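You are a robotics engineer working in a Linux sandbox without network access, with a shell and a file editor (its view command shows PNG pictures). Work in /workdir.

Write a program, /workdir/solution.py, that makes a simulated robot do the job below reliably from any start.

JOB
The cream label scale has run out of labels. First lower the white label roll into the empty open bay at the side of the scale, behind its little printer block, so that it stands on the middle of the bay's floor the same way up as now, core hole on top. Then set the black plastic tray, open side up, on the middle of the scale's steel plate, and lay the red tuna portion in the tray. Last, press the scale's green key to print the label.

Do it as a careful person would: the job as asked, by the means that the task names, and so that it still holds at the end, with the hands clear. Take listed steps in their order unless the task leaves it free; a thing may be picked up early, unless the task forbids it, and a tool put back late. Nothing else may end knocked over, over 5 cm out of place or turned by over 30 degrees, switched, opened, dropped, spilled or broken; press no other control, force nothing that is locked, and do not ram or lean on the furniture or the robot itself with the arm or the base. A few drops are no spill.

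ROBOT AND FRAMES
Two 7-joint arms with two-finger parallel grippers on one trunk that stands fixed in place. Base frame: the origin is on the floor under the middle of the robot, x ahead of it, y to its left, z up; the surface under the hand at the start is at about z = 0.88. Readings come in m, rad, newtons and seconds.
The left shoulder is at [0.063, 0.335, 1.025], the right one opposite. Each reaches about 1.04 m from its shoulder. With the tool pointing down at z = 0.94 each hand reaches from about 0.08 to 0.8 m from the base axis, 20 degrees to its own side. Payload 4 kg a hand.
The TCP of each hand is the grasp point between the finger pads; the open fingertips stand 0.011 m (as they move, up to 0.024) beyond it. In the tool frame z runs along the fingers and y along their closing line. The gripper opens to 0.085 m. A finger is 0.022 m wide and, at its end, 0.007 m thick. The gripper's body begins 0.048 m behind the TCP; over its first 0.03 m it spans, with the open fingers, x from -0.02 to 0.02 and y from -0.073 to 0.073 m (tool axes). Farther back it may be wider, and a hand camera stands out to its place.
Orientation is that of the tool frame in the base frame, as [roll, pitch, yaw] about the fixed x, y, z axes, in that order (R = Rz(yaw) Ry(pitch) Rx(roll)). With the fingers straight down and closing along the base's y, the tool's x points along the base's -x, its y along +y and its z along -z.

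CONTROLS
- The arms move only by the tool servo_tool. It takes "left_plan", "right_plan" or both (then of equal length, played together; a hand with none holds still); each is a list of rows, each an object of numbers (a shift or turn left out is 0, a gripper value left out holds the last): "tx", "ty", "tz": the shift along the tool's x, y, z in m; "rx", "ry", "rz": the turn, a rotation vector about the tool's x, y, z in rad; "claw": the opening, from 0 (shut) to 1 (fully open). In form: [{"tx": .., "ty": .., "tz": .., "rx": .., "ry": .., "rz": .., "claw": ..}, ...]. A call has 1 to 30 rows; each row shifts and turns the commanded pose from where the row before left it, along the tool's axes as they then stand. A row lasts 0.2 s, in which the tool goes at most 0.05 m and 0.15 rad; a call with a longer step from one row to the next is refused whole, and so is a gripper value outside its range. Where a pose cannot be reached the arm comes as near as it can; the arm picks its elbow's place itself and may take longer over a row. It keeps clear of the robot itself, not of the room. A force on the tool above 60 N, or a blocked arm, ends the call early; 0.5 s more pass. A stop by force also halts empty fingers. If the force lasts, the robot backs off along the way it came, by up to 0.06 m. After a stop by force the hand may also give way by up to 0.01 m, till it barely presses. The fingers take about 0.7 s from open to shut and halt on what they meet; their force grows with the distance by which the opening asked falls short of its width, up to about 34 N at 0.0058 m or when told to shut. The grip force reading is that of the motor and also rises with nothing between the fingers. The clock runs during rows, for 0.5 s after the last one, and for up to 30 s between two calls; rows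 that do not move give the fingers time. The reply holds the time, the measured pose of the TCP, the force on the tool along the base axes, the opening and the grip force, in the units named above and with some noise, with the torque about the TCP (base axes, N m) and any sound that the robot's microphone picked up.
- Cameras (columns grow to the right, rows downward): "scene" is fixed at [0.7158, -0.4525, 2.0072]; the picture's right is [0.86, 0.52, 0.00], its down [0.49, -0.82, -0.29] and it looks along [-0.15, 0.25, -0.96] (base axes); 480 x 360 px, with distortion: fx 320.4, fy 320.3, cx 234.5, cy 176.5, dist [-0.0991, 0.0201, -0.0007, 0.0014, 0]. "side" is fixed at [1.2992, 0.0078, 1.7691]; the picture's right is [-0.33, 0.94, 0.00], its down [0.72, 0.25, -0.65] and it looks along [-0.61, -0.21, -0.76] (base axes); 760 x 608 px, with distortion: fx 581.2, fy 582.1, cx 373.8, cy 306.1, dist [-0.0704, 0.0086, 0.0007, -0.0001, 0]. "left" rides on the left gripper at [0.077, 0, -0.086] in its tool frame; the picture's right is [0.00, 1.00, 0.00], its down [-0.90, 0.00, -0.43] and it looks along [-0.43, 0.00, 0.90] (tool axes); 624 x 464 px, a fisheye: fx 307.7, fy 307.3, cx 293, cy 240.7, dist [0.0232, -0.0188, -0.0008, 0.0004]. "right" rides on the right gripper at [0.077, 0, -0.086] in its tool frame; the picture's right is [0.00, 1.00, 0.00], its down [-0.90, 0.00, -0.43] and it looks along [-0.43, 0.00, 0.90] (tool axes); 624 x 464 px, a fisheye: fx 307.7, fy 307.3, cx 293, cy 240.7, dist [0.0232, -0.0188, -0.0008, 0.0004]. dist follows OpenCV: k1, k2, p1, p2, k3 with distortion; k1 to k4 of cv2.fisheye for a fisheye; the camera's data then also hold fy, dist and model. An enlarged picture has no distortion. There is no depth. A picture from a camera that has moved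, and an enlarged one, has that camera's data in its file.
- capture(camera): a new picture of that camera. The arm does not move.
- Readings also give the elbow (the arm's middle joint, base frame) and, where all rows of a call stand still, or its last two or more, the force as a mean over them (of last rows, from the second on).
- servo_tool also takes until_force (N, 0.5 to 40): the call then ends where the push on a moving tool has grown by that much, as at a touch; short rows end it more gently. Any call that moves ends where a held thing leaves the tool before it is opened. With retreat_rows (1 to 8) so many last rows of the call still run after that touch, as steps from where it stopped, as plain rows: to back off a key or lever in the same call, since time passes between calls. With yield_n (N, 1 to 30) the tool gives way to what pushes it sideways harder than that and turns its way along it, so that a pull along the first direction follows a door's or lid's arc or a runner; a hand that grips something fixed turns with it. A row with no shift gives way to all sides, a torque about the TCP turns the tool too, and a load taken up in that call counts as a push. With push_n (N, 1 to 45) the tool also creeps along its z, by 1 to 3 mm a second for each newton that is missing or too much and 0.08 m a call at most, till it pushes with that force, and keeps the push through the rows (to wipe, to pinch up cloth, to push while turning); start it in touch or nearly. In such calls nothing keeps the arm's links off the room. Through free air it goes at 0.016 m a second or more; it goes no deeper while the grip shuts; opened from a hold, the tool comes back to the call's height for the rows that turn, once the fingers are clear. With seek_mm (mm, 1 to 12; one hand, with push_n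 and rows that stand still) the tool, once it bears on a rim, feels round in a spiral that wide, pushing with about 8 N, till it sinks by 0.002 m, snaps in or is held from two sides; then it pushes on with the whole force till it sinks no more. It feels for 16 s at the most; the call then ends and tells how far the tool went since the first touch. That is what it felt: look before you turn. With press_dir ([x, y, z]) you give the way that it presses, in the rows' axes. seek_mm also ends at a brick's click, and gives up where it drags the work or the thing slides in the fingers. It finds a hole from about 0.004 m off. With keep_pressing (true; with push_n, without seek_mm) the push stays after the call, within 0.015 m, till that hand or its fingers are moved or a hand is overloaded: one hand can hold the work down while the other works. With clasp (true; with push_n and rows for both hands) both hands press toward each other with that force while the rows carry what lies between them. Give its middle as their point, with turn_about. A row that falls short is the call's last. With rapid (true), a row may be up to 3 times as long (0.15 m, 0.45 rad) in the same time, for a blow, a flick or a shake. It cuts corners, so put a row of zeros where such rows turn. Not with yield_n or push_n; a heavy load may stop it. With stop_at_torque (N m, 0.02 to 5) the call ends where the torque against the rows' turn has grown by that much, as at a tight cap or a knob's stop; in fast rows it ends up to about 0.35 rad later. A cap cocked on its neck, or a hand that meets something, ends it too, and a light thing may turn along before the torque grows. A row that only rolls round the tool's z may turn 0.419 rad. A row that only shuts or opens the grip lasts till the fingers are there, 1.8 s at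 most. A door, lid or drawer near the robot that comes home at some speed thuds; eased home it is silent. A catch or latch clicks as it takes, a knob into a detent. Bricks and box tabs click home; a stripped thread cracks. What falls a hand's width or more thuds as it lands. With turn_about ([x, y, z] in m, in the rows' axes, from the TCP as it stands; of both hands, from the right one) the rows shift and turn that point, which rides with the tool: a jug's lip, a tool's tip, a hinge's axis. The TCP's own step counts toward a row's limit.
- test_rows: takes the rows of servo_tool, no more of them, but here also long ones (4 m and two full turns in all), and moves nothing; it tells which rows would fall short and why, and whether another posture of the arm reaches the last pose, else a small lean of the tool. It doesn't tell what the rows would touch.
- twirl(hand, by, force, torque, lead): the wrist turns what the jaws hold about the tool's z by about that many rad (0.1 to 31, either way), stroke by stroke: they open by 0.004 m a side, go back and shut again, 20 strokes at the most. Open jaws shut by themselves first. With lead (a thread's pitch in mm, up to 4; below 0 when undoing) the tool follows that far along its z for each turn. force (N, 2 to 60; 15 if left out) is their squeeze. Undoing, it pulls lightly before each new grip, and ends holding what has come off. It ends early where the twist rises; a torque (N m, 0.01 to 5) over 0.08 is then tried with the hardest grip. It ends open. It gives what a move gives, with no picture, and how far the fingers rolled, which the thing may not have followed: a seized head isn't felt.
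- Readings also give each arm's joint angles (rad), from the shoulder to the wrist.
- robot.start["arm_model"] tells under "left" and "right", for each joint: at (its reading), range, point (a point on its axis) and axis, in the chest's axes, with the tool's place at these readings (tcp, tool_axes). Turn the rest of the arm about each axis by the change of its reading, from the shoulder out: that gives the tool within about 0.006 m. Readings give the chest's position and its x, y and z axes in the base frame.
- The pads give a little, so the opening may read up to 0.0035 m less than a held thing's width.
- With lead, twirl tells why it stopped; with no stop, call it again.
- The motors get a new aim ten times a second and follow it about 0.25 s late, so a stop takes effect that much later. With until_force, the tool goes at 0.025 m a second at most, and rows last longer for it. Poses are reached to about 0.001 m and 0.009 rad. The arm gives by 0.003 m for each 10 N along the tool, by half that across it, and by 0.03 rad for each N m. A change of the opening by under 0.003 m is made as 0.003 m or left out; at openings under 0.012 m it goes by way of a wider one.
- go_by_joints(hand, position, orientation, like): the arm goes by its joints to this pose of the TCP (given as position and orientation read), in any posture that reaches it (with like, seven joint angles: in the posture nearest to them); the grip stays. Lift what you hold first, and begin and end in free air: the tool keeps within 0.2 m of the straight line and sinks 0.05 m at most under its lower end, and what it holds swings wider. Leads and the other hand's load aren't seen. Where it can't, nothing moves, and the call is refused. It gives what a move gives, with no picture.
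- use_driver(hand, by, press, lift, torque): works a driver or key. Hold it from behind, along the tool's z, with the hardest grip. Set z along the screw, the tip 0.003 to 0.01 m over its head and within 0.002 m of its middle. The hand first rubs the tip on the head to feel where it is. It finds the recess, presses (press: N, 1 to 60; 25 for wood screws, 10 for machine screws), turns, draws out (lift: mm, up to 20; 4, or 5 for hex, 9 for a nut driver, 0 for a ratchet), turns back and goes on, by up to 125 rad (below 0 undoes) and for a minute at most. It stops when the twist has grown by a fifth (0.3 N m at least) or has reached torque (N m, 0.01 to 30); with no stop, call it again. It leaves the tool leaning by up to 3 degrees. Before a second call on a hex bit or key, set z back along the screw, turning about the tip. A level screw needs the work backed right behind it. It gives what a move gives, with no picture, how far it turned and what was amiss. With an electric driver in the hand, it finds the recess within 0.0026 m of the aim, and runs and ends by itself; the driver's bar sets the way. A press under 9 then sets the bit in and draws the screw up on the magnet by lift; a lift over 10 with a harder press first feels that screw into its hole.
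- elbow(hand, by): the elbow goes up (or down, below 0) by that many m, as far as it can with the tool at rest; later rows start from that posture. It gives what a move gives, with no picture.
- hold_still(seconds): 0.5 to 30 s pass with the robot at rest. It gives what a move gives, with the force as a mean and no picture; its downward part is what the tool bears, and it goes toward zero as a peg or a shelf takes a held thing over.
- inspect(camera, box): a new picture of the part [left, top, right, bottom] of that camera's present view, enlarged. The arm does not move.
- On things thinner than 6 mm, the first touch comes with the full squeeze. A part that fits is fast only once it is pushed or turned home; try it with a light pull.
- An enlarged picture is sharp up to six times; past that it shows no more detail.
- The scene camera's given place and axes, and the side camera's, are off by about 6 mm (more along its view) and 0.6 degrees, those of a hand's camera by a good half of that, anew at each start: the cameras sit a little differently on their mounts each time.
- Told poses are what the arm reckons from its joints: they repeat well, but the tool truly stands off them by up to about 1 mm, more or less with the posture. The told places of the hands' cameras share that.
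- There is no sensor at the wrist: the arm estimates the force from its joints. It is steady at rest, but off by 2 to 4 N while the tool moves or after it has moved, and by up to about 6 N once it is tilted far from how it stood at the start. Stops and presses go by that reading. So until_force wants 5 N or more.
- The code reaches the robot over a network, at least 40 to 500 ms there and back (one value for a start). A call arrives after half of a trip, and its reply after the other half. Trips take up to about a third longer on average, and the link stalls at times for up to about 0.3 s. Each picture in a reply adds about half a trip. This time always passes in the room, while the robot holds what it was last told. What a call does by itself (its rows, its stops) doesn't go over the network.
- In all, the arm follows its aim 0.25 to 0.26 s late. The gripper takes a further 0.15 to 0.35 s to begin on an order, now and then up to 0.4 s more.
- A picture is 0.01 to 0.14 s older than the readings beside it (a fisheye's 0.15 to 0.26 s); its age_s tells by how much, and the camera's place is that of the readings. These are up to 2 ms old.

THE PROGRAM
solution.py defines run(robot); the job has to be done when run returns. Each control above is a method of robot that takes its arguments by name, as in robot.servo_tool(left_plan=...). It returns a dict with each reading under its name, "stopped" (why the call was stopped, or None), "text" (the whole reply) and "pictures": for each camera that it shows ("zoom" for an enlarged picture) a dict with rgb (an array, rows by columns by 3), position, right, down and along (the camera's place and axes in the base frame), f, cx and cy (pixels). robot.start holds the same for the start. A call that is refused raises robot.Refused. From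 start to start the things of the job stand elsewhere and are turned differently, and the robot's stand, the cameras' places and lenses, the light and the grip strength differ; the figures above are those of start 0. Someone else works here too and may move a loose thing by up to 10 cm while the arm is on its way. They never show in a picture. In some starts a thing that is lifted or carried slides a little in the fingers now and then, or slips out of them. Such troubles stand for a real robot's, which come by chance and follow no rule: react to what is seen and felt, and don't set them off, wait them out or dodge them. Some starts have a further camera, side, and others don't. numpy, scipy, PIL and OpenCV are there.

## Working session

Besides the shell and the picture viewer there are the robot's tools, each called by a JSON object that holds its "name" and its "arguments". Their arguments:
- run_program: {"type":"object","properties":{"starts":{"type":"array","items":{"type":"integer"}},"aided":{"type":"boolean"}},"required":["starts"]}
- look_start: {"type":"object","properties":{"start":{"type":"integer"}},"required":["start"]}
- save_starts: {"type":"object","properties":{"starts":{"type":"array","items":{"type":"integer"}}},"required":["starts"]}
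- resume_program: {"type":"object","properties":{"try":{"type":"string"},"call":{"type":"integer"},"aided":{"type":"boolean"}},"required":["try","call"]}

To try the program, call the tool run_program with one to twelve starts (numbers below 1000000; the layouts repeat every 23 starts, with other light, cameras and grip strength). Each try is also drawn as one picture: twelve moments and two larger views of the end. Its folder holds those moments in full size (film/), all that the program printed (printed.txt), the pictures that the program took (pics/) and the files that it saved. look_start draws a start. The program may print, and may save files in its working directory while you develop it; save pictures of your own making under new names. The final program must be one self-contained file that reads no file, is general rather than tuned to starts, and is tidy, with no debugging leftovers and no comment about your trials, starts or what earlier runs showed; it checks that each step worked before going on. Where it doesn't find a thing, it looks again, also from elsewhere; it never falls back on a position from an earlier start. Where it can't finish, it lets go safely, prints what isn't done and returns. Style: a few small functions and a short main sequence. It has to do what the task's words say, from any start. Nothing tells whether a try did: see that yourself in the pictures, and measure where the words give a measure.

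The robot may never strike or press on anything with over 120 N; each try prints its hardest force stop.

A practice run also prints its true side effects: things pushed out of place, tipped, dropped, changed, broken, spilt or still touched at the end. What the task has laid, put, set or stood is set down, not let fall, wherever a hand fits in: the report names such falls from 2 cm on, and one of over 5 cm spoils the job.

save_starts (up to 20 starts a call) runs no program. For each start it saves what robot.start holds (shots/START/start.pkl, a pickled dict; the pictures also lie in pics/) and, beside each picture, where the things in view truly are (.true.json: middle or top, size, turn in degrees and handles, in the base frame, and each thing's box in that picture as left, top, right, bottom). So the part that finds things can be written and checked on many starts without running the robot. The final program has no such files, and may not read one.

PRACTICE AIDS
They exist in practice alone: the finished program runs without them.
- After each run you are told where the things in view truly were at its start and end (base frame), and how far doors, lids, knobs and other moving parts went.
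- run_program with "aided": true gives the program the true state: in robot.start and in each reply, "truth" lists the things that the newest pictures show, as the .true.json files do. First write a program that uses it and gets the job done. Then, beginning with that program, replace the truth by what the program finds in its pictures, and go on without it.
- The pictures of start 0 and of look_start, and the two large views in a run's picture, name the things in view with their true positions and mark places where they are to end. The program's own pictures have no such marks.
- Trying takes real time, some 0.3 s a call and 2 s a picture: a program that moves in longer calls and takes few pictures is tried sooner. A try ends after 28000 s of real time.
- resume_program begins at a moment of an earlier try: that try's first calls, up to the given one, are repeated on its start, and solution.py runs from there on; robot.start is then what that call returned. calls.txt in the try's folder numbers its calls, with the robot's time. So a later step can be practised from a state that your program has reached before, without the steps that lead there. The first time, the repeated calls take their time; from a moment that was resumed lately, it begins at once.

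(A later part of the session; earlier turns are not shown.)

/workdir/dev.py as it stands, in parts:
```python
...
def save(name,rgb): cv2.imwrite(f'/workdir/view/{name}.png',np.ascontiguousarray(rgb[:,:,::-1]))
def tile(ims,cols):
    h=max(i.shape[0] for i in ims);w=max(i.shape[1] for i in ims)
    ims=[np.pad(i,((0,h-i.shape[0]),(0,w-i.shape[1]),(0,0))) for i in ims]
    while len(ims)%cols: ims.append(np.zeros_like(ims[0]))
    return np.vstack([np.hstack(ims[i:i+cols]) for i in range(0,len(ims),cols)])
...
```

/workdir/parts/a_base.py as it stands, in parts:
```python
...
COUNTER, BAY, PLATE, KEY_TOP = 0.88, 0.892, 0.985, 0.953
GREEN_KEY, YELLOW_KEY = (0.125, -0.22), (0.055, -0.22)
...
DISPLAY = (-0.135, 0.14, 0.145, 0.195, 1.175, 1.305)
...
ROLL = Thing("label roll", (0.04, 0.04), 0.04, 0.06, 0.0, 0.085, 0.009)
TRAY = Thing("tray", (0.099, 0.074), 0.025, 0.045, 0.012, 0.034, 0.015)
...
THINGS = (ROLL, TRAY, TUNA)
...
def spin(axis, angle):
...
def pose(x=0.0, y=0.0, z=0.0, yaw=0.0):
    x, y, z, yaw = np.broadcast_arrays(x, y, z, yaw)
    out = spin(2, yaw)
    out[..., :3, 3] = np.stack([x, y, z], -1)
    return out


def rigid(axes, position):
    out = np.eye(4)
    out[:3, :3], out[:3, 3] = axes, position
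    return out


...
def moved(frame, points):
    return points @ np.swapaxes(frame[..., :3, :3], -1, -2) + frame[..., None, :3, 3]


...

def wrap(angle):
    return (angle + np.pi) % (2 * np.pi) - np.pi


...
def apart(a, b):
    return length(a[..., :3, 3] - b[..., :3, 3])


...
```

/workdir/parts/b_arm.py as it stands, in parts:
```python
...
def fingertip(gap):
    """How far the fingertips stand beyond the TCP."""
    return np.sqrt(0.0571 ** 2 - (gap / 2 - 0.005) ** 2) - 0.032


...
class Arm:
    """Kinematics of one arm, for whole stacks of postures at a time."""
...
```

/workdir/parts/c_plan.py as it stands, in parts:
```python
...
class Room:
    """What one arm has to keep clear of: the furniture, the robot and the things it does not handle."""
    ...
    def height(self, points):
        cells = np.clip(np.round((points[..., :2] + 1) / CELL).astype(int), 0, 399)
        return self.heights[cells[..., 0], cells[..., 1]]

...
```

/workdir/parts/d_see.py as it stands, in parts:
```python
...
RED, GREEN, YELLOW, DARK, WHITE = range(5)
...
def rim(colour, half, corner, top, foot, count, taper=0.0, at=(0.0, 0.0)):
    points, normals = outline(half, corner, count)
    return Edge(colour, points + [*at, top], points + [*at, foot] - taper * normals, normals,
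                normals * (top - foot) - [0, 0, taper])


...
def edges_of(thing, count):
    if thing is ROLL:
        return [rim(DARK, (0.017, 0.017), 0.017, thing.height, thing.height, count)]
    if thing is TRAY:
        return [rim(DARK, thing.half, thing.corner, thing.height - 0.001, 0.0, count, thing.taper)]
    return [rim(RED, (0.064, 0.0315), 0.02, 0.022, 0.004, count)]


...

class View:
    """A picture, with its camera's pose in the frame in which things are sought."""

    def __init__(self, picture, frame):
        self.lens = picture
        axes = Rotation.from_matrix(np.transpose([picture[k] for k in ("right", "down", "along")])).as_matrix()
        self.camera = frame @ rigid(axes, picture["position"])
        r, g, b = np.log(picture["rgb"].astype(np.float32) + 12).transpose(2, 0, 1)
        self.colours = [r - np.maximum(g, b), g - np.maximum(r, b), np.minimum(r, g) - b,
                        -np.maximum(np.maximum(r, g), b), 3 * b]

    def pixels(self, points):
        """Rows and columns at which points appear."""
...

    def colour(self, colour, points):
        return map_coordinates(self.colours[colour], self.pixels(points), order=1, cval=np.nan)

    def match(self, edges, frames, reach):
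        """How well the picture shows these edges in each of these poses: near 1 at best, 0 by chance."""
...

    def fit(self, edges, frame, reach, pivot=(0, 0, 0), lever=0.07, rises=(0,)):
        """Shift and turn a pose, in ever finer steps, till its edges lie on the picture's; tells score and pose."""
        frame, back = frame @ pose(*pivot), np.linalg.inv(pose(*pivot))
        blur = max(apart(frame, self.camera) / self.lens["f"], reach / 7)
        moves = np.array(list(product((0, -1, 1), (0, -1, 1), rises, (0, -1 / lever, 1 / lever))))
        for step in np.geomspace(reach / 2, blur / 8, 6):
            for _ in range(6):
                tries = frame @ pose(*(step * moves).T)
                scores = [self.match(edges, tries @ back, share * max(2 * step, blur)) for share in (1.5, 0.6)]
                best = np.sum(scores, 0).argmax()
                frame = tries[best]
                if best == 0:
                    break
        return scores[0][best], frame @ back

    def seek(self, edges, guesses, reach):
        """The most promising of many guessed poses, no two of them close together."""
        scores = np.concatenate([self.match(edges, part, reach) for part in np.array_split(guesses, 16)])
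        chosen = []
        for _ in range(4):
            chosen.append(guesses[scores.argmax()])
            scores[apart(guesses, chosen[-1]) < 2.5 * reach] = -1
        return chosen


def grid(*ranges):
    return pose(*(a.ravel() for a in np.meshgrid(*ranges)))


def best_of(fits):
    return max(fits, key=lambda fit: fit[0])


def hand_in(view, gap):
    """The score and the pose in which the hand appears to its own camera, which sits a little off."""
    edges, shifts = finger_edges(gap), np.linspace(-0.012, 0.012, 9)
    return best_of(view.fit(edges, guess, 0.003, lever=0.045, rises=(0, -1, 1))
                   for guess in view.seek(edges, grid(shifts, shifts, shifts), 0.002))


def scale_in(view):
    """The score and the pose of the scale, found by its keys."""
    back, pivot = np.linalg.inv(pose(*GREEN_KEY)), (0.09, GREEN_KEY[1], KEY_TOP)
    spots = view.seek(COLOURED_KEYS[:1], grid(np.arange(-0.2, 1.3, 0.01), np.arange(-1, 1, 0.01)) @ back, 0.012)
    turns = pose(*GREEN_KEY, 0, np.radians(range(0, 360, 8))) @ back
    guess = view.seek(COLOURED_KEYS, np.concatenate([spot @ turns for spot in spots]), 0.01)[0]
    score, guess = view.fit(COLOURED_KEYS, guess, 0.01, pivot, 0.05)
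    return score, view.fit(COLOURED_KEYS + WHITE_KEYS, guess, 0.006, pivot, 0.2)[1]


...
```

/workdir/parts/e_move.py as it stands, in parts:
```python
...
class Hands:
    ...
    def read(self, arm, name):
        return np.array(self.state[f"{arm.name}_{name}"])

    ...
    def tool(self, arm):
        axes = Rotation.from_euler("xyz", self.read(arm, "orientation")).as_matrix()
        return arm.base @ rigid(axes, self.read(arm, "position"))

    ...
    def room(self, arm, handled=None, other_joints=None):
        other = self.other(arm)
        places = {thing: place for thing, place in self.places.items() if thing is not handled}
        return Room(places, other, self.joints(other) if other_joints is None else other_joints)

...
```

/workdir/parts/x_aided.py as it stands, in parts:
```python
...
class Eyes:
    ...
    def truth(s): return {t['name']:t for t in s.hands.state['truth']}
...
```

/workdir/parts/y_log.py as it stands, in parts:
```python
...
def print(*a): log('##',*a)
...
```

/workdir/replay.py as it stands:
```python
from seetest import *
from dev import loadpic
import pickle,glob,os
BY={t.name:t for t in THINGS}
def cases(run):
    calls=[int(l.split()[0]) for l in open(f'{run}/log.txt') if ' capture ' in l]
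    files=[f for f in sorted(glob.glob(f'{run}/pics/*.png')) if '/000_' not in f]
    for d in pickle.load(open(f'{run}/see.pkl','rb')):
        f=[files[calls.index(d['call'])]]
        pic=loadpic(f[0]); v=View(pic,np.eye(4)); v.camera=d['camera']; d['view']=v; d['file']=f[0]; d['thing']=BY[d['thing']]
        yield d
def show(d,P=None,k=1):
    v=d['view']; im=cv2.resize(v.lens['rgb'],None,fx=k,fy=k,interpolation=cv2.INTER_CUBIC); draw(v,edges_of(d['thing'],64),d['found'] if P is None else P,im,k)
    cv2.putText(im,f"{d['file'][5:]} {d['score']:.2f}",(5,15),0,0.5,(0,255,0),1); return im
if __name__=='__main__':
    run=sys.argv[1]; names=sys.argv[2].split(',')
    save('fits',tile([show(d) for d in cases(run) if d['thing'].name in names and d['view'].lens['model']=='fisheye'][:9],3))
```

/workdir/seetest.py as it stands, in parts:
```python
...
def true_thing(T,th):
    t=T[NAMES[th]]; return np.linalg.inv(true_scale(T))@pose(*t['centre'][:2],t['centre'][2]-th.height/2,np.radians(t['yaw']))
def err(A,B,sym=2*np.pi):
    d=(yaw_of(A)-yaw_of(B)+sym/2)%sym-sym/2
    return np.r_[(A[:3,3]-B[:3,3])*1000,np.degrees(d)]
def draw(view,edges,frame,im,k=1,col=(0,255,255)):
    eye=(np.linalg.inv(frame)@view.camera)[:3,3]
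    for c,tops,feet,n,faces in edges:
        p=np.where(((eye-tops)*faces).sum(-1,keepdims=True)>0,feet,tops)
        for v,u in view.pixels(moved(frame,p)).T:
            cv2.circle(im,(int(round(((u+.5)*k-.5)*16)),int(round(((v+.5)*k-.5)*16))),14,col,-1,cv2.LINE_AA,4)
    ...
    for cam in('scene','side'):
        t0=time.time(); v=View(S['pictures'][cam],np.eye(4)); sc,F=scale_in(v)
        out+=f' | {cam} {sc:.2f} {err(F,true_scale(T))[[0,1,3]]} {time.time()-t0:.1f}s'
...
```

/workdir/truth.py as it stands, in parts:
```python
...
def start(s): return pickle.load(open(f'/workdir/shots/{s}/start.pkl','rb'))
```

View /workdir/view/held.png

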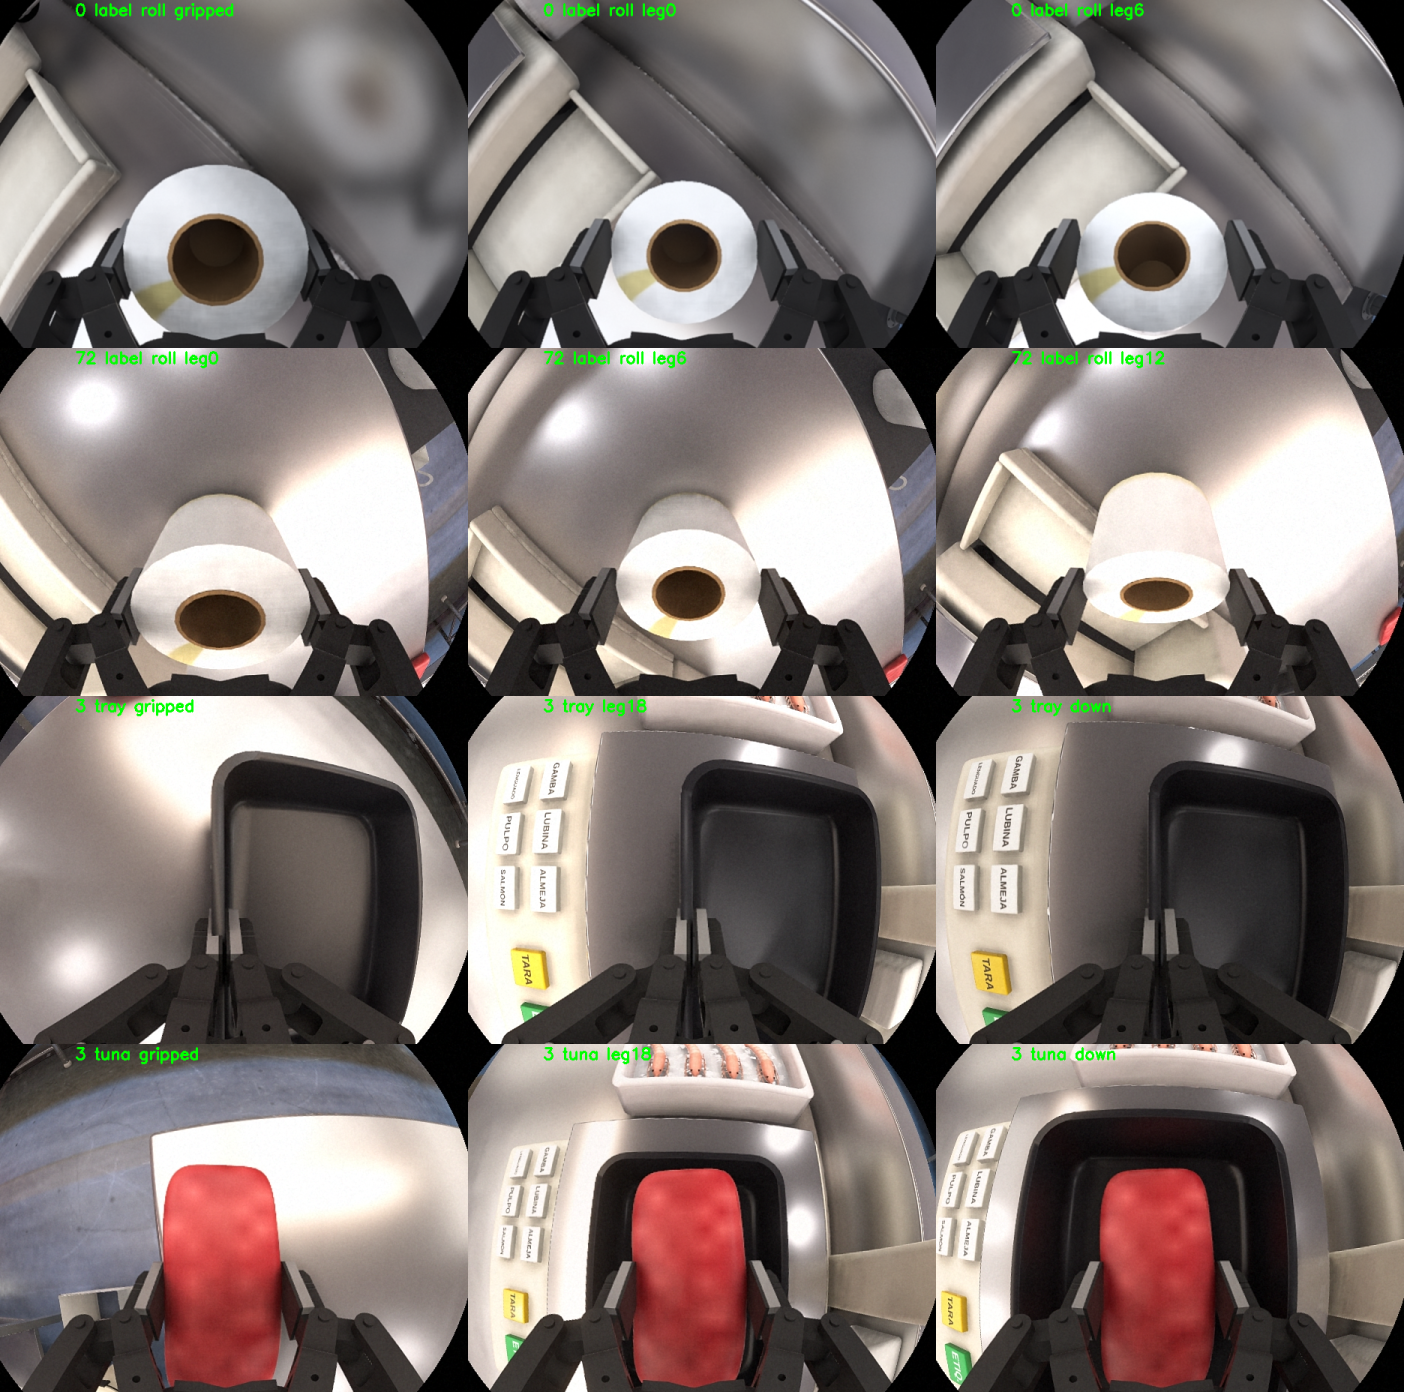

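```bash
cd /workdir && python - <<'E'
s=open('parts/a_base.py').read()
s=s.replace('''    out = np.eye(4)
    out[:3, :3], out[:3, 3] = axes, position
''','''    out = np.tile(np.eye(4), np.shape(position)[:-1] + (1, 1))
    out[..., :3, :3], out[..., :3, 3] = axes, position
''')
s=s.replace('''def wrap(''','''def tilt_of(frame):
    return np.arccos(np.clip(frame[..., 2, 2], -1, 1))


def wrap(''')
open('parts/a_base.py','w').write(s)
s=open('parts/d_see.py').read()
s=s.replace("return [rim(DARK, (0.017, 0.017), 0.017, thing.height, thing.height, count)]",
"return [rim(colour, (r, r), r, thing.height, thing.height, count // 2)\n                for colour, r in ((DARK, 0.017), (YELLOW, 0.0195))]")
a=s.index('    def fit('); b=s.index('    def seek(')
s=s[:a]+'''    def fit(self, edges, frame, reach, freedom=(1, 1, 0, 0, 0, 14), pivot=np.eye(4)):
        """Shift and turn a pose, in ever finer steps, till its edges lie on the picture's; tells score and pose.

        freedom weighs the shifts along and the turns about the axes of the pivot, which rides with the pose.
        """
        frame, back = frame @ pivot, np.linalg.inv(pivot)
        blur = max(apart(frame, self.camera) / self.lens["f"], reach / 7)
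        moves = np.array(list(product(*[(0, -free, free) if free else (0,) for free in freedom])))
        for step in np.geomspace(reach / 2, blur / 8, 6):
            nudges = rigid(Rotation.from_rotvec(step * moves[:, 3:]).as_matrix(), step * moves[:, :3])
            for _ in range(6):
                scores = [self.match(edges, frame @ nudges @ back, share * max(2 * step, blur)) for share in (1.5, 0.6)]
                best = np.sum(scores, 0).argmax()
                frame = frame @ nudges[best]
                if best == 0:
                    break
        return scores[0][best], frame @ back

'''+s[b:]
s=s.replace("lever=0.045, rises=(0, -1, 1))","(1, 1, 1, 0, 0, 22))")
s=s.replace("np.linalg.inv(pose(*GREEN_KEY)), (0.09, GREEN_KEY[1], KEY_TOP)","np.linalg.inv(pose(*GREEN_KEY)), pose(0.09, GREEN_KEY[1], KEY_TOP)")
s=s.replace("guess, 0.01, pivot, 0.05)","guess, 0.01, pivot=pivot)").replace("guess, 0.006, pivot, 0.2)","guess, 0.006, (1, 1, 0, 0, 0, 5), pivot)")
s+='''def held_in(view, thing, tool, hold):
    """The score and the pose of a thing in the grip, where it may have slid down and swung between the pads."""
    slid = pose(z=-np.arange(0, 0.045, 0.004)) @ tool
    guesses = (slid[:, None] @ spin(1, np.radians(range(-30, 31, 5)))).reshape(-1, 4, 4) @ np.linalg.inv(hold)
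    edges = edges_of(thing, 64)
    return best_of(view.fit(edges, guess, 0.008, (1, 0, 1, 0, 14, 0), hold) for guess in view.seek(edges, guesses, 0.003))


'''
open('parts/d_see.py','w').write(s)
E
cat > heldtest.py <<'E'
from seetest import *
import pickle,glob
BY={t.name:t for t in THINGS}
rows={}
for f in sorted(glob.glob('runs/*/held.pkl')):
    for h in pickle.load(open(f,'rb')):
        th=BY[h['thing']]; tool=h['tool']; v=View(h['pic'],np.linalg.inv(tool)@h['base']); v.camera=tool@np.linalg.inv(h['offset'])@v.camera
        sc,P=held_in(v,th,tool,h['hold']); t=h['truth']; c=(h['base']@[*t['centre'],1])[:3]
        N=tool@np.linalg.inv(h['hold']); mid=lambda F:(F@[0,0,th.height/2,1])[:3]
        e=(mid(P)-c)*1000; slid=(c-mid(N))*1000; te=np.degrees(tilt_of(P))-t['tilt']
        rows.setdefault(th.name,[]).append([sc,*e,te])
        if abs(e).max()>4 or abs(te)>4 or abs(slid).max()>7 or sc<0.3: print(f[5:-9],th.name,h['tag'],f'{sc:.2f} err',e,'slid',slid,f"tilt {np.degrees(tilt_of(P)):.0f}/{t['tilt']}")
np.set_printoptions(precision=2)
for k,r in rows.items(): print(k,len(r),np.median(r,0),np.percentile(np.abs(r),80,axis=0))
E
python heldtest.py
cat > fptest.py <<'E'
from seetest import *
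best={t:[] for t in THINGS}; second={t:[] for t in THINGS}
for s in range(40):
    S=start(s);T=truth(s); arm=Arm(S,'left'); room=Room({},arm,arm.rest)
    for cam in('scene','side'):
        pic=S['pictures'][cam]; sc,F=scale_in(View(pic,np.eye(4))); v=View(pic,np.linalg.inv(F))
        for th in THINGS:
            Q=true_thing(T,th)
            G=grid(np.arange(-0.24,0.6,0.012),np.arange(-0.68,0.2,0.012),0,[0] if th is ROLL else np.radians(range(0,180,15))); G[:,2,3]=np.maximum(room.height(G[:,:3,3]),COUNTER)
            far=apart(G,Q)>th.half[0]*2
            for out,g in((best,G[~far]),(second,G[far])):
                sc,P=best_of(v.fit(edges_of(th,64),x,0.012) for x in v.seek(edges_of(th,20),g,0.012)); out[th].append((round(float(sc),2),s,cam,*P[:2,3].round(2).tolist()))
for th in THINGS: print(th.name,'\n true',sorted(best[th])[:6],'\n false',sorted(second[th])[::-1][:6])
E
python fptest.py
```

```text
021_start0 label roll gripped 0.62 err [ 1.8 -1.9  2. ] slid [ 0.7 -0.7 -0.8] tilt 7/0
021_start0 label roll leg0 0.62 err [-3.3  4.2  5.8] slid [  3.1  -4.  -27.3] tilt 8/1
021_start0 label roll leg6 0.63 err [-14.4  13.6  -1.1] slid [ 13.8 -13.  -20.5] tilt 8/34
021_start0 label roll leg12 0.58 err [-35.2  33.9  -4.8] slid [ 21.2 -19.7  -7. ] tilt 46/68
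021_start0 label roll leg18 0.58 err [-35.   34.2  -5.6] slid [ 20.7 -19.8  -6.6] tilt 47/69
021_start0 label roll down 0.57 err [-35.   34.7  -6.2] slid [ 20.6 -20.   -5.8] tilt 47/70
021_start2 label roll leg0 0.59 err [5.5 2.8 4.2] slid [-0.3 -0.3  0.5] tilt 3/0
021_start2 label roll leg18 0.59 err [6.1 3.2 3.7] slid [-0.6 -0.1  0.9] tilt 3/0
021_start2 tuna leg0 0.47 err [-1.8 -3.6 -2.9] slid [  1.9   2.9 -10.8] tilt 13/19
021_start2 tuna leg6 0.48 err [-2.  -3.2 -3.3] slid [  2.    2.7 -10.5] tilt 15/19
021_start2 tuna leg12 0.50 err [-2.2 -1.7 -2.1] slid [  2.2   1.9 -11. ] tilt 9/19
021_start2 tuna leg18 0.49 err [-1.9 -1.  -0.3] slid [  1.9   1.7 -11.9] tilt 7/19
021_start2 tuna down 0.48 err [-1.8 -4.4 -8.7] slid [ 1.8  0.8 -7.8] tilt 15/11
021_start2 tuna gripped 0.54 err [ -0.8  -4.  -10.2] slid [ 1.   0.1 -0.2] tilt 8/0
021_start2 tuna leg0 0.56 err [ -1.7  -3.6 -10.3] slid [ 0.3 -0.5 -0.6] tilt 7/1
021_start2 tuna leg6 0.55 err [-3.2 -1.6 -9.4] slid [ 0.7 -0.3 -0.4] tilt 10/1
021_start2 tuna leg12 0.59 err [-5.6  0.2 -9.6] slid [ 0.5 -0.2 -0.1] tilt 4/1
021_start2 tuna leg18 0.57 err [-5.4  0.3 -9.5] slid [ 0.6 -0.3  0.1] tilt 5/1
021_start2 tuna down 0.51 err [-3.4  0.5 -8. ] slid [ 0.6 -0.5 -0.1] tilt 11/1
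021_start3 tray leg12 0.45 err [ 1.1 -2.1  4.6] slid [-1.9  0.9 -4.7] tilt 1/2
021_start3 tray leg18 0.42 err [ 1.5 -2.4  5. ] slid [ -2.6   2.  -10.2] tilt 2/3
021_start3 tray down 0.40 err [ 1.3 -2.4  4.6] slid [-2.4  2.5 -9.9] tilt 1/1
021_start3 tuna gripped 0.52 err [-0.9 -0.1 -5.8] slid [ 0.7 -1.4  0.2] tilt 11/0
021_start3 tuna leg0 0.54 err [-1.2 -1.1 -6. ] slid [-0.2 -1.7 -0.3] tilt 8/0
021_start3 tuna leg6 0.53 err [-1.3 -0.3 -6.7] slid [-1.7 -1.6 -1.9] tilt 7/4
021_start3 tuna leg12 0.51 err [-0.1  1.1 -5.5] slid [-2.6 -1.3 -2. ] tilt 9/4
021_start3 tuna leg18 0.43 err [-1.7  2.  -2.9] slid [-2.  -2.1 -6.2] tilt 5/11
021_start49 label roll leg0 0.64 err [-1.6  3.3 -0.6] slid [  6.1  -9.9 -25.4] tilt 7/0
021_start49 label roll leg6 0.60 err [-5.7  5.6 -3.3] slid [  8.1  -8.4 -25.3] tilt 12/0
021_start49 label roll leg12 0.62 err [-2.4  1.1 -0.6] slid [ 11.1 -10.2 -24.7] tilt 2/6
021_start49 label roll lost 0.12 err [-122.9   27.7   65.6] slid [125.  -29.8 -62.7] tilt 30/0
021_start49 tuna gripped 0.48 err [-0.9 -2.  -9.4] slid [ 0.8  1.6 -2.1] tilt 18/0
021_start49 tuna leg0 0.48 err [-0.6 -0.5 -8.7] slid [ 0.8  0.7 -2. ] tilt 19/0
021_start49 tuna leg6 0.51 err [-1.9 -0.5 -9.5] slid [ 1.7  0.4 -1.9] tilt 18/0
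021_start49 tuna leg12 0.48 err [-1.6  0.7 -8.5] slid [ 1.3 -0.7 -2.4] tilt 18/0
021_start49 tuna leg18 0.51 err [ -2.4  -0.1 -10.3] slid [ 1.1  0.1 -2.2] tilt 16/0
021_start49 tuna down 0.48 err [-1.5 -0.1 -8.4] slid [ 1.3  0.1 -1.9] tilt 19/0
021_start6 label roll lost 0.11 err [-14.   -4.3  -3. ] slid [  9.2   9.2 -61.8] tilt 18/0
021_start6 tray gripped 0.46 err [-0.7  2.5  4.8] slid [-2.4  4.3  1.3] tilt 1/0
021_start6 tray leg0 0.47 err [0.6 1.6 4.1] slid [-1.   3.9 -1.9] tilt 2/2
021_start6 tray leg18 0.43 err [ 1.1 -1.5  4.1] slid [ 4.3  2.7 -1.8] tilt 2/2
021_start6 tray down 0.44 err [ 1.1 -0.7  4.4] slid [ 4.3  1.7 -1.1] tilt 1/1
021_start6 tuna gripped 0.34 err [ -1.9  -8.7 -17.1] slid [-0.1 -2.5 -3. ] tilt 39/1
021_start6 tuna lost 0.35 err [ -4.2   7.7 -29.5] slid [ -0.3 -25.7 -20.9] tilt 30/0
021_start6 tray leg18 0.49 err [ 0.7 -0.8  4.2] slid [6.  1.9 0.3] tilt 1/0
021_start6 tray gripped 0.42 err [ 1.5 -1.1  4.1] slid [ 1.1  1.3 -0.4] tilt 1/1
021_start6 tray leg0 0.42 err [ 1.9 -0.9  4.3] slid [ 0.4  0.9 -0.3] tilt 1/1
021_start6 tray leg12 0.40 err [-4.  -2.3  1.7] slid [ 1.2  0.9 -1. ] tilt 3/0
021_start6 tray down 0.42 err [ 1.6 -0.4  4.1] slid [ 0.7  0.5 -0.5] tilt 1/1
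021_start72 label roll leg6 0.62 err [1.9 1.2 2.6] slid [ -4.2  -3.9 -25.4] tilt 0/0
021_start72 label roll leg12 0.61 err [2.3 1.8 3.4] slid [  2.9   3.3 -23.5] tilt 21/21
021_start72 label roll leg18 0.00 err [-18.1 -18.2 -58.5] slid [15.3 15.8 -6.3] tilt 17/73
021_start72 label roll down 0.01 err [ -9.1 -10.3 -30.9] slid [14.9 16.1 -7.3] tilt 36/73
label roll 43 [0.6  1.3  1.37 2.09 0.82] [ 0.61  5.93  4.27  3.59 10.22]
tray 42 [ 0.44  0.14 -1.08  2.78  0.37] [0.46 2.54 2.18 4.1  1.5 ]
tuna 26 [ 0.5  -1.76 -0.48 -8.49  7.05] [ 0.54  2.42  3.58  9.58 18.11]
label roll 
 true [(0.54, 1, 'side', 0.47, 0.16), (0.55, 36, 'side', 0.54, 0.16), (0.56, 37, 'side', 0.51, 0.01), (0.57, 3, 'side', 0.4, -0.15), (0.57, 31, 'side', 0.37, 0.07), (0.58, 24, 'side', 0.48, 0.17)] 
 false [(0.51, 20, 'side', 0.3, -0.12), (0.48, 13, 'scene', 0.09, 0.19), (0.47, 25, 'scene', 0.09, 0.2), (0.46, 0, 'scene', 0.56, 0.06), (0.44, 28, 'scene', 0.11, 0.19), (0.44, 4, 'scene', 0.08, 0.21)]
tray 
 true [(0.41, 34, 'side', 0.44, -0.09), (0.42, 26, 'side', 0.28, -0.47), (0.43, 21, 'side', 0.42, -0.31), (0.43, 36, 'side', 0.5, -0.13), (0.43, 37, 'side', 0.4, -0.22), (0.44, 28, 'side', 0.48, -0.28)] 
 false [(0.59, 26, 'side', 0.0, 0.18), (0.42, 11, 'side', -0.0, 0.19), (0.41, 2, 'scene', 0.25, 0.02), (0.4, 1, 'side', 0.01, 0.14), (0.37, 34, 'side', 0.0, 0.16), (0.36, 39, 'scene', 0.06, 0.07)]
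tuna 
 true [(0.57, 3, 'side', 0.54, -0.57), (0.59, 38, 'side', 0.51, -0.38), (0.61, 12, 'side', 0.15, -0.56), (0.61, 16, 'side', 0.18, -0.39), (0.61, 24, 'side', 0.44, -0.48), (0.61, 29, 'side', 0.5, -0.62)] 
 false [(0.38, 39, 'side', -0.01, 0.15), (0.38, 18, 'side', -0.03, 0.16), (0.37, 32, 'side', 0.02, 0.16), (0.37, 10, 'side', 0.01, 0.16), (0.36, 34, 'side', -0.02, 0.16), (0.36, 24, 'side', 0.03, 0.17)]
```

```bash
cd /workdir && grep -E "HELD tuna" runs/021_start2/log.txt | head -6 | cut -c1-140; grep "SEE.*label" runs/021_start72/log.txt | tail -8 | cut -c1-80; python - <<'E'
s=open('parts/d_see.py').read()
s=s.replace("return [rim(colour, (r, r), r, thing.height, thing.height, count // 2)\n                for colour, r in ((DARK, 0.017), (YELLOW, 0.0195))]","return [rim(DARK, (0.017, 0.017), 0.017, thing.height, thing.height, count)]")
s=s.replace('''        self.colours = [r - np.maximum(g, b), g - np.maximum(r, b), np.minimum(r, g) - b,
                        -np.maximum(np.maximum(r, g), b), 3 * b]
''','''        self.colours = np.array([r - np.maximum(g, b), g - np.maximum(r, b), np.minimum(r, g) - b,
                                 -np.maximum(np.maximum(r, g), b), 3 * b])
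''')
s=s.replace('''    def colour(self''','''    def hide(self, frame, *solids):
        """Leave out the parts of the picture that these convex solids, given by their corners, cover."""
        for corners in solids:
            hull = cv2.convexHull(np.round(self.pixels(moved(frame, np.array(corners)))[::-1].T).astype(np.int32))
            self.colours[:, cv2.fillConvexPoly(np.zeros(self.colours.shape[1:], np.uint8), hull, 1) > 0] = np.nan

    def colour(self''')
s=s.replace('''class View:''','''def hand_solids(gap):
    """In the tool frame: the corners of the palm, and of each finger's pad and links."""
    y, tip = gap / 2, fingertip(gap)
    pad = [(y - 0.001, tip + 0.001), (y + 0.012, tip), (y + 0.014, tip - 0.04), (y - 0.001, tip - 0.04)]
    links = [(y + 0.001, tip - 0.04), (y + 0.012, tip - 0.034), (y + 0.034, tip - 0.046), (0.078, -0.09), (0.008, -0.085)]
    return [list(product((-0.03, 0.036), (-0.04, 0.04), (-0.071, -0.09)))] + [
        [(x, side * y, z) for y, z in profile for x in (-half, half)]
        for side in (-1, 1) for profile, half in ((pad, 0.012), (links, 0.019))]


class View:''')
open('parts/d_see.py','w').write(s)
s=open('heldtest.py').read()
s=s.replace("        sc,P=held_in(","        v.hide(tool,*hand_solids(h['gap']))\n        sc,P=held_in(")
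s=s.replace("rows={}","rows={};ims=[]").replace("        rows.setdefault(","        if h['tag']=='leg18' and len(ims)<40: im=h['pic']['rgb'].copy(); m=np.isnan(v.colours[0]); im[m]=im[m]//2+[0,70,0]; draw(v,edges_of(th,64),P,im); ims.append(cv2.resize(im,None,fx=0.75,fy=0.75,interpolation=cv2.INTER_AREA))\n        rows.setdefault(")
s=s.replace("if abs(e).max()>4 or abs(te)>4 or abs(slid).max()>7 or sc<0.3: print","if h['tag'] in('gripped','leg18') and th is not ROLL and (abs(e).max()>4 or abs(te)>4 or abs(slid).max()>7 or sc<0.3): print")
s+="save('held',tile(ims[1:10],3))\n"
open('heldtest.py','w').write(s)
s=open('fptest.py').read()
s=s.replace("v=View(pic,np.linalg.inv(F))","v=View(pic,np.linalg.inv(F)); v.hide(np.eye(4),list(product(*np.reshape(DISPLAY,(3,2)))))").replace("for cam in('scene','side')","for cam in sys.argv[1:]")
open('fptest.py','w').write(s)
E
python heldtest.py; python fptest.py scene
```

```text
HELD tuna gripped centre in tool [-2. -1. 10.] tilt 1 yaw 180 foot 0.88 gap 0.0619 8.9 tooltilt 15
HELD tuna leg0 centre in tool [-6. -2. 20.] tilt 19 yaw 179 foot 0.875 gap 0.059 3.8 tooltilt 15
HELD tuna leg6 centre in tool [-6. -2. 20.] tilt 19 yaw 179 foot 0.875 gap 0.059 3.7 tooltilt 14
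HELD tuna leg12 centre in tool [-6. -2. 20.] tilt 19 yaw 179 foot 0.875 gap 0.059 3.4 tooltilt 15
HELD tuna leg18 centre in tool [-6. -2. 21.] tilt 19 yaw 180 foot 0.875 gap 0.0587 3.5 tooltilt 15
HELD tuna down centre in tool [-4. -2. 18.] tilt 11 yaw 180 foot 0.879 gap 0.0598 4.9 tooltilt 15
SEE fisheye label roll 0.55 [ 0.294 -0.43   0.88 ] 17 err [  61.3 -449.7  -22. ]
SEE fisheye label roll 0.51 [ 0.23 -0.5   0.88] -9 err [  -2.8 -519.9  -22. ] ti
SEE radial label roll 0.66 [ 0.236 -0.511  0.88 ] -45 err [   3.3 -532.   -22. ]
SEE fisheye label roll 0.56 [ 0.302 -0.445  0.88 ] 6 err [  68.9 -464.4  -22. ] 
SEE fisheye label roll 0.51 [ 0.237 -0.513  0.88 ] -6 err [   4.5 -532.9  -22. ]
SEE radial label roll 0.67 [ 0.243 -0.522  0.88 ] -45 err [   9.7 -542.8  -22. ]
SEE fisheye label roll 0.55 [ 0.309 -0.455  0.88 ] 5 err [  76. -475.  -22.] til
SEE fisheye label roll 0.52 [ 0.245 -0.525  0.88 ] -34 err [  12.2 -544.8  -22. 
021_start2 tray leg18 0.42 err [-4.4  1.7 -0.2] slid [-1.2 -0.1  0.9] tilt 3/1
021_start2 tuna leg18 0.35 err [-2.  -2.1 -2.6] slid [  1.9   1.7 -11.9] tilt 10/19
021_start2 tuna gripped 0.28 err [ -0.8  -6.7 -20.2] slid [ 1.   0.1 -0.2] tilt 22/0
021_start2 tuna leg18 0.35 err [-5.6  0.3 -8.2] slid [ 0.6 -0.3  0.1] tilt 1/1
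021_start3 tray gripped 0.39 err [1.3 3.2 4. ] slid [ 1.7 -2.   1.2] tilt 0/0
021_start3 tray leg18 0.38 err [ 1.  -2.3  4.8] slid [ -2.6   2.  -10.2] tilt 2/3
021_start3 tuna gripped 0.34 err [-0.9  0.  -5.6] slid [ 0.7 -1.4  0.2] tilt 13/0
021_start3 tuna leg18 0.27 err [-11.2   1.5 -23.3] slid [-2.  -2.1 -6.2] tilt 4/11
021_start49 tuna gripped 0.30 err [-1.1 -3.2 -9.5] slid [ 0.8  1.6 -2.1] tilt 10/0
021_start49 tuna leg18 0.27 err [ -5.   -0.1 -15.3] slid [ 1.1  0.1 -2.2] tilt 23/0
021_start6 tray leg18 0.36 err [ 2.7 -2.4  5. ] slid [ 4.3  2.7 -1.8] tilt 3/2
021_start6 tuna gripped 0.19 err [  0.7   6.  -34.1] slid [-0.1 -2.5 -3. ] tilt 4/1
021_start6 tray gripped 0.37 err [-6.6 -2.5  0.8] slid [5.8 2.1 0.8] tilt 3/0
021_start6 tray leg18 0.45 err [ 1.  -0.7  4.3] slid [6.  1.9 0.3] tilt 1/0
021_start6 tray gripped 0.43 err [ 2.  -1.   4.2] slid [6.2 2.4 1.3] tilt 1/0
021_start6 tray leg18 0.43 err [ 1.9 -0.5  4.2] slid [6.3 2.  1.1] tilt 1/0
021_start6 tray gripped 0.38 err [ 1.2 -1.2  4.2] slid [ 1.1  1.3 -0.4] tilt 1/1
label roll 43 [0.74 1.3  1.08 3.56 2.19] [ 0.75  7.03  6.08  5.54 14.76]
tray 42 [ 0.42  1.3  -0.81  3.82  0.34] [0.44 2.26 1.89 4.29 0.83]
tuna 26 [  0.31  -2.42  -0.52 -12.81   3.67] [ 0.35  5.63  3.95 20.58 17.07]
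label roll 
 true [(0.79, 2, 'scene', 0.36, 0.04), (0.79, 33, 'scene', 0.46, -0.24), (0.8, 15, 'scene', 0.44, -0.02), (0.81, 5, 'scene', 0.54, 0.03), (0.81, 6, 'scene', 0.41, 0.13), (0.81, 28, 'scene', 0.55, 0.03)] 
 false [(0.74, 0, 'scene', 0.56, 0.06), (0.72, 26, 'scene', 0.55, -0.35), (0.69, 12, 'scene', 0.56, -0.17), (0.68, 29, 'scene', 0.43, -0.15), (0.68, 5, 'scene', 0.54, -0.22), (0.67, 39, 'scene', 0.5, -0.08)]
tray 
 true [(0.5, 39, 'scene', 0.46, -0.16), (0.52, 9, 'scene', 0.39, -0.24), (0.6, 35, 'scene', 0.31, -0.34), (0.63, 34, 'scene', 0.41, -0.07), (0.65, 27, 'scene', 0.29, -0.27), (0.65, 28, 'scene', 0.48, -0.29)] 
 false [(0.41, 2, 'scene', 0.25, 0.02), (0.36, 6, 'scene', 0.59, 0.05), (0.35, 29, 'scene', 0.1, -0.05), (0.35, 3, 'scene', -0.09, -0.04), (0.34, 28, 'scene', -0.09, -0.04), (0.34, 24, 'scene', 0.1, -0.04)]
tuna 
 true [(0.67, 0, 'scene', 0.23, -0.38), (0.67, 21, 'scene', 0.48, -0.57), (0.67, 31, 'scene', 0.37, -0.39), (0.67, 37, 'scene', 0.46, -0.46), (0.68, 4, 'scene', 0.22, -0.61), (0.68, 5, 'scene', 0.31, -0.48)] 
 false [(0.25, 29, 'scene', 0.55, -0.21), (0.24, 21, 'scene', 0.54, -0.27), (0.23, 22, 'scene', 0.55, -0.02), (0.23, 8, 'scene', 0.58, -0.01), (0.22, 37, 'scene', 0.54, -0.24), (0.22, 33, 'scene', 0.54, -0.22)]
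```

View /workdir/view/held.png

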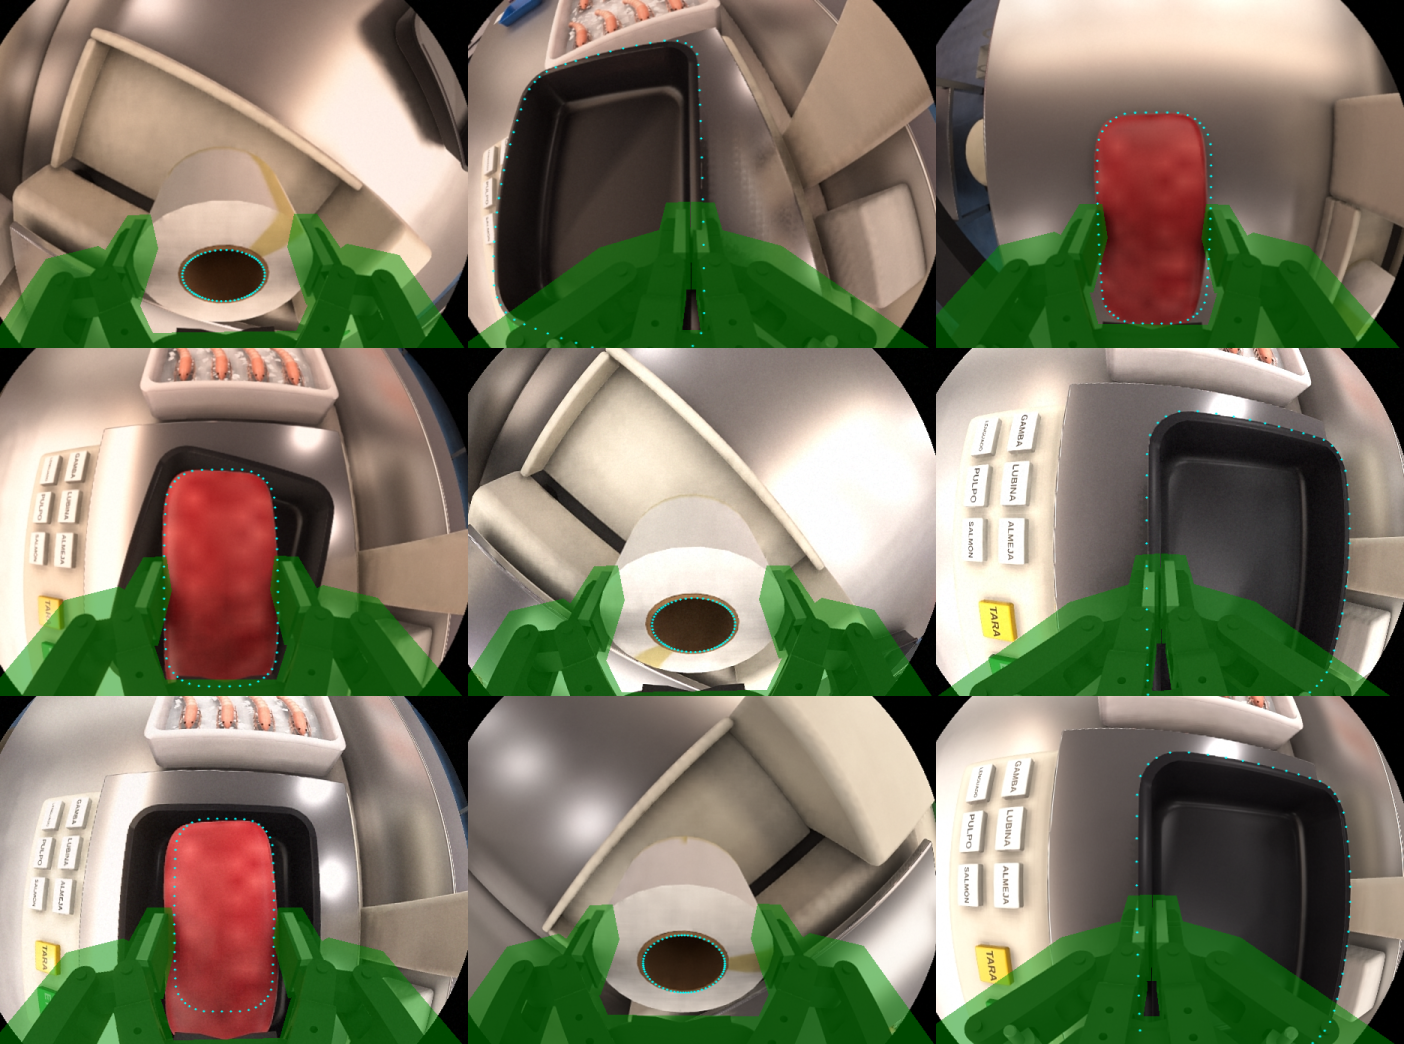

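```bash
cd /workdir && python - <<'E'
s=open('parts/d_see.py').read()
a=s.index('def hand_solids'); b=s.index('class View')
s=s[:a]+s[b:]
a=s.index('    def hide('); b=s.index('    def colour(')
s=s[:a]+'''    def hide(self, box):
        """Leave out the part of the picture that a box covers."""
        corners = self.pixels(np.array(list(product(*np.reshape(box, (3, 2))))))
        hull = cv2.convexHull(np.round(corners[::-1].T).astype(np.int32))
        self.colours[:, cv2.fillConvexPoly(np.zeros(self.colours.shape[1:], np.uint8), hull, 1) > 0] = np.nan

'''+s[b:]
open('parts/d_see.py','w').write(s)
s=open('fptest.py').read().replace("v.hide(np.eye(4),list(product(*np.reshape(DISPLAY,(3,2)))))","v.hide(DISPLAY)"); open('fptest.py','w').write(s)
s=open('heldtest.py').read().replace("        v.hide(tool,*hand_solids(h['gap']))\n",""); open('heldtest.py','w').write(s)
E
cat > tune.py <<'E'
from replay import *
C=[d for r in sorted(glob.glob('runs/02[01]*')) if os.path.exists(r+'/see.pkl') for d in cases(r) if d['view'].lens['model']=='fisheye' and d['true'] is not None and d['truth']['tilt']<2 and apart(d['found'],d['true'])<0.02]
np.set_printoptions(precision=2)
def ev(th,E,name):
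    R=[]
    for d in [d for d in C if d['thing'] is th][:45]:
        sc,P=d['view'].fit(E,d['found'],0.012); R.append([sc,*err(P,d['true'],np.pi)])
    R=np.array(R); print(name,len(R),'score',np.percentile(R[:,0],[0,10,50]),'rms',np.sqrt((R[:,[1,2,4]]**2).mean(0)),'max',abs(R[:,[1,2,4]]).max(0),flush=True)
for h,c,top,foot,tp in (((.099,.074),.025,.044,0,.012),((.101,.076),.025,.044,0,.012),((.101,.076),.022,.043,0,.014),((.101,.076),.028,.044,0,.014),((.102,.077),.025,.044,0,.014),((.100,.075),.025,.044,0,.016),((.101,.076),.025,.044,.043,.0)):
    ev(TRAY,[rim(DARK,h,c,top,foot,64,tp)],f'tray {h} {c} {top} {tp}')
for r in(.017,.0175,.018): ev(ROLL,[rim(DARK,(r,r),r,.06,.06,64)],f'dark {r}')
for r in(.019,.0195,.02): ev(ROLL,[rim(YELLOW,(r,r),r,.06,.06,64)],f'yellow {r}')
E
python tune.py; python - <<'E'
from replay import *
ims=[]
for d in cases('runs/021_start6'):
    if d['thing'] is TRAY and d['view'].lens['model']=='radial' and d['found'][2,3]>0.9:
        v=d['view']; r,c=v.pixels(d['true'][None,:3,3])[:,0].astype(int); print(d['score'],err(d['found'],d['true'],np.pi))
        ims.append(show(d,k=5)[5*r-250:5*r+250,5*c-250:5*c+250])
save('fits',tile(ims[:2],2))
E
```

```text
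tray (0.099, 0.074) 0.025 0.044 0.012 32 score [0.47 0.51 0.58] rms [3.1  2.43 0.85] max [7.25 4.49 2.13]
tray (0.101, 0.076) 0.025 0.044 0.012 32 score [0.46 0.51 0.57] rms [2.03 1.48 0.81] max [4.12 3.66 2.58]
tray (0.101, 0.076) 0.022 0.043 0.014 32 score [0.43 0.48 0.56] rms [2.41 1.42 0.71] max [4.88 3.24 1.6 ]
tray (0.101, 0.076) 0.028 0.044 0.014 32 score [0.48 0.53 0.59] rms [2.   1.12 0.57] max [3.68 3.02 1.28]
tray (0.102, 0.077) 0.025 0.044 0.014 32 score [0.4  0.42 0.5 ] rms [2.06 2.6  1.3 ] max [3.86 7.37 4.21]
tray (0.1, 0.075) 0.025 0.044 0.016 32 score [0.44 0.48 0.56] rms [1.95 1.05 0.78] max [4.21 3.   2.86]
tray (0.101, 0.076) 0.025 0.044 0.0 32 score [0.47 0.5  0.57] rms [2.06 1.5  0.7 ] max [3.98 3.85 1.77]
dark 0.017 32 score [0.76 0.77 0.79] rms [ 0.67  0.69 40.99] max [ 1.16  1.43 85.09]
dark 0.0175 32 score [0.77 0.78 0.8 ] rms [ 0.7   0.71 41.8 ] max [ 1.12  1.36 85.77]
dark 0.018 32 score [0.77 0.78 0.81] rms [ 0.64  0.69 42.41] max [ 1.27  1.41 85.69]
yellow 0.019 32 score [0.31 0.34 0.56] rms [ 0.9   0.95 41.1 ] max [ 1.68  1.61 88.85]
yellow 0.0195 32 score [0.38 0.4  0.59] rms [ 0.74  0.76 41.06] max [ 1.32  1.45 85.23]
yellow 0.02 32 score [0.4  0.43 0.57] rms [ 0.71  0.72 37.78] max [ 1.25  1.53 87.07]
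0.6440248 [-2.5  5.6  0.5  1. ]
0.5342312 [  4.9 -22.9   0.5   2. ]
0.5522034 [  6.  -22.4   0.5   0.4]
0.53681713 [  5.1 -23.2   0.5   2.6]
```

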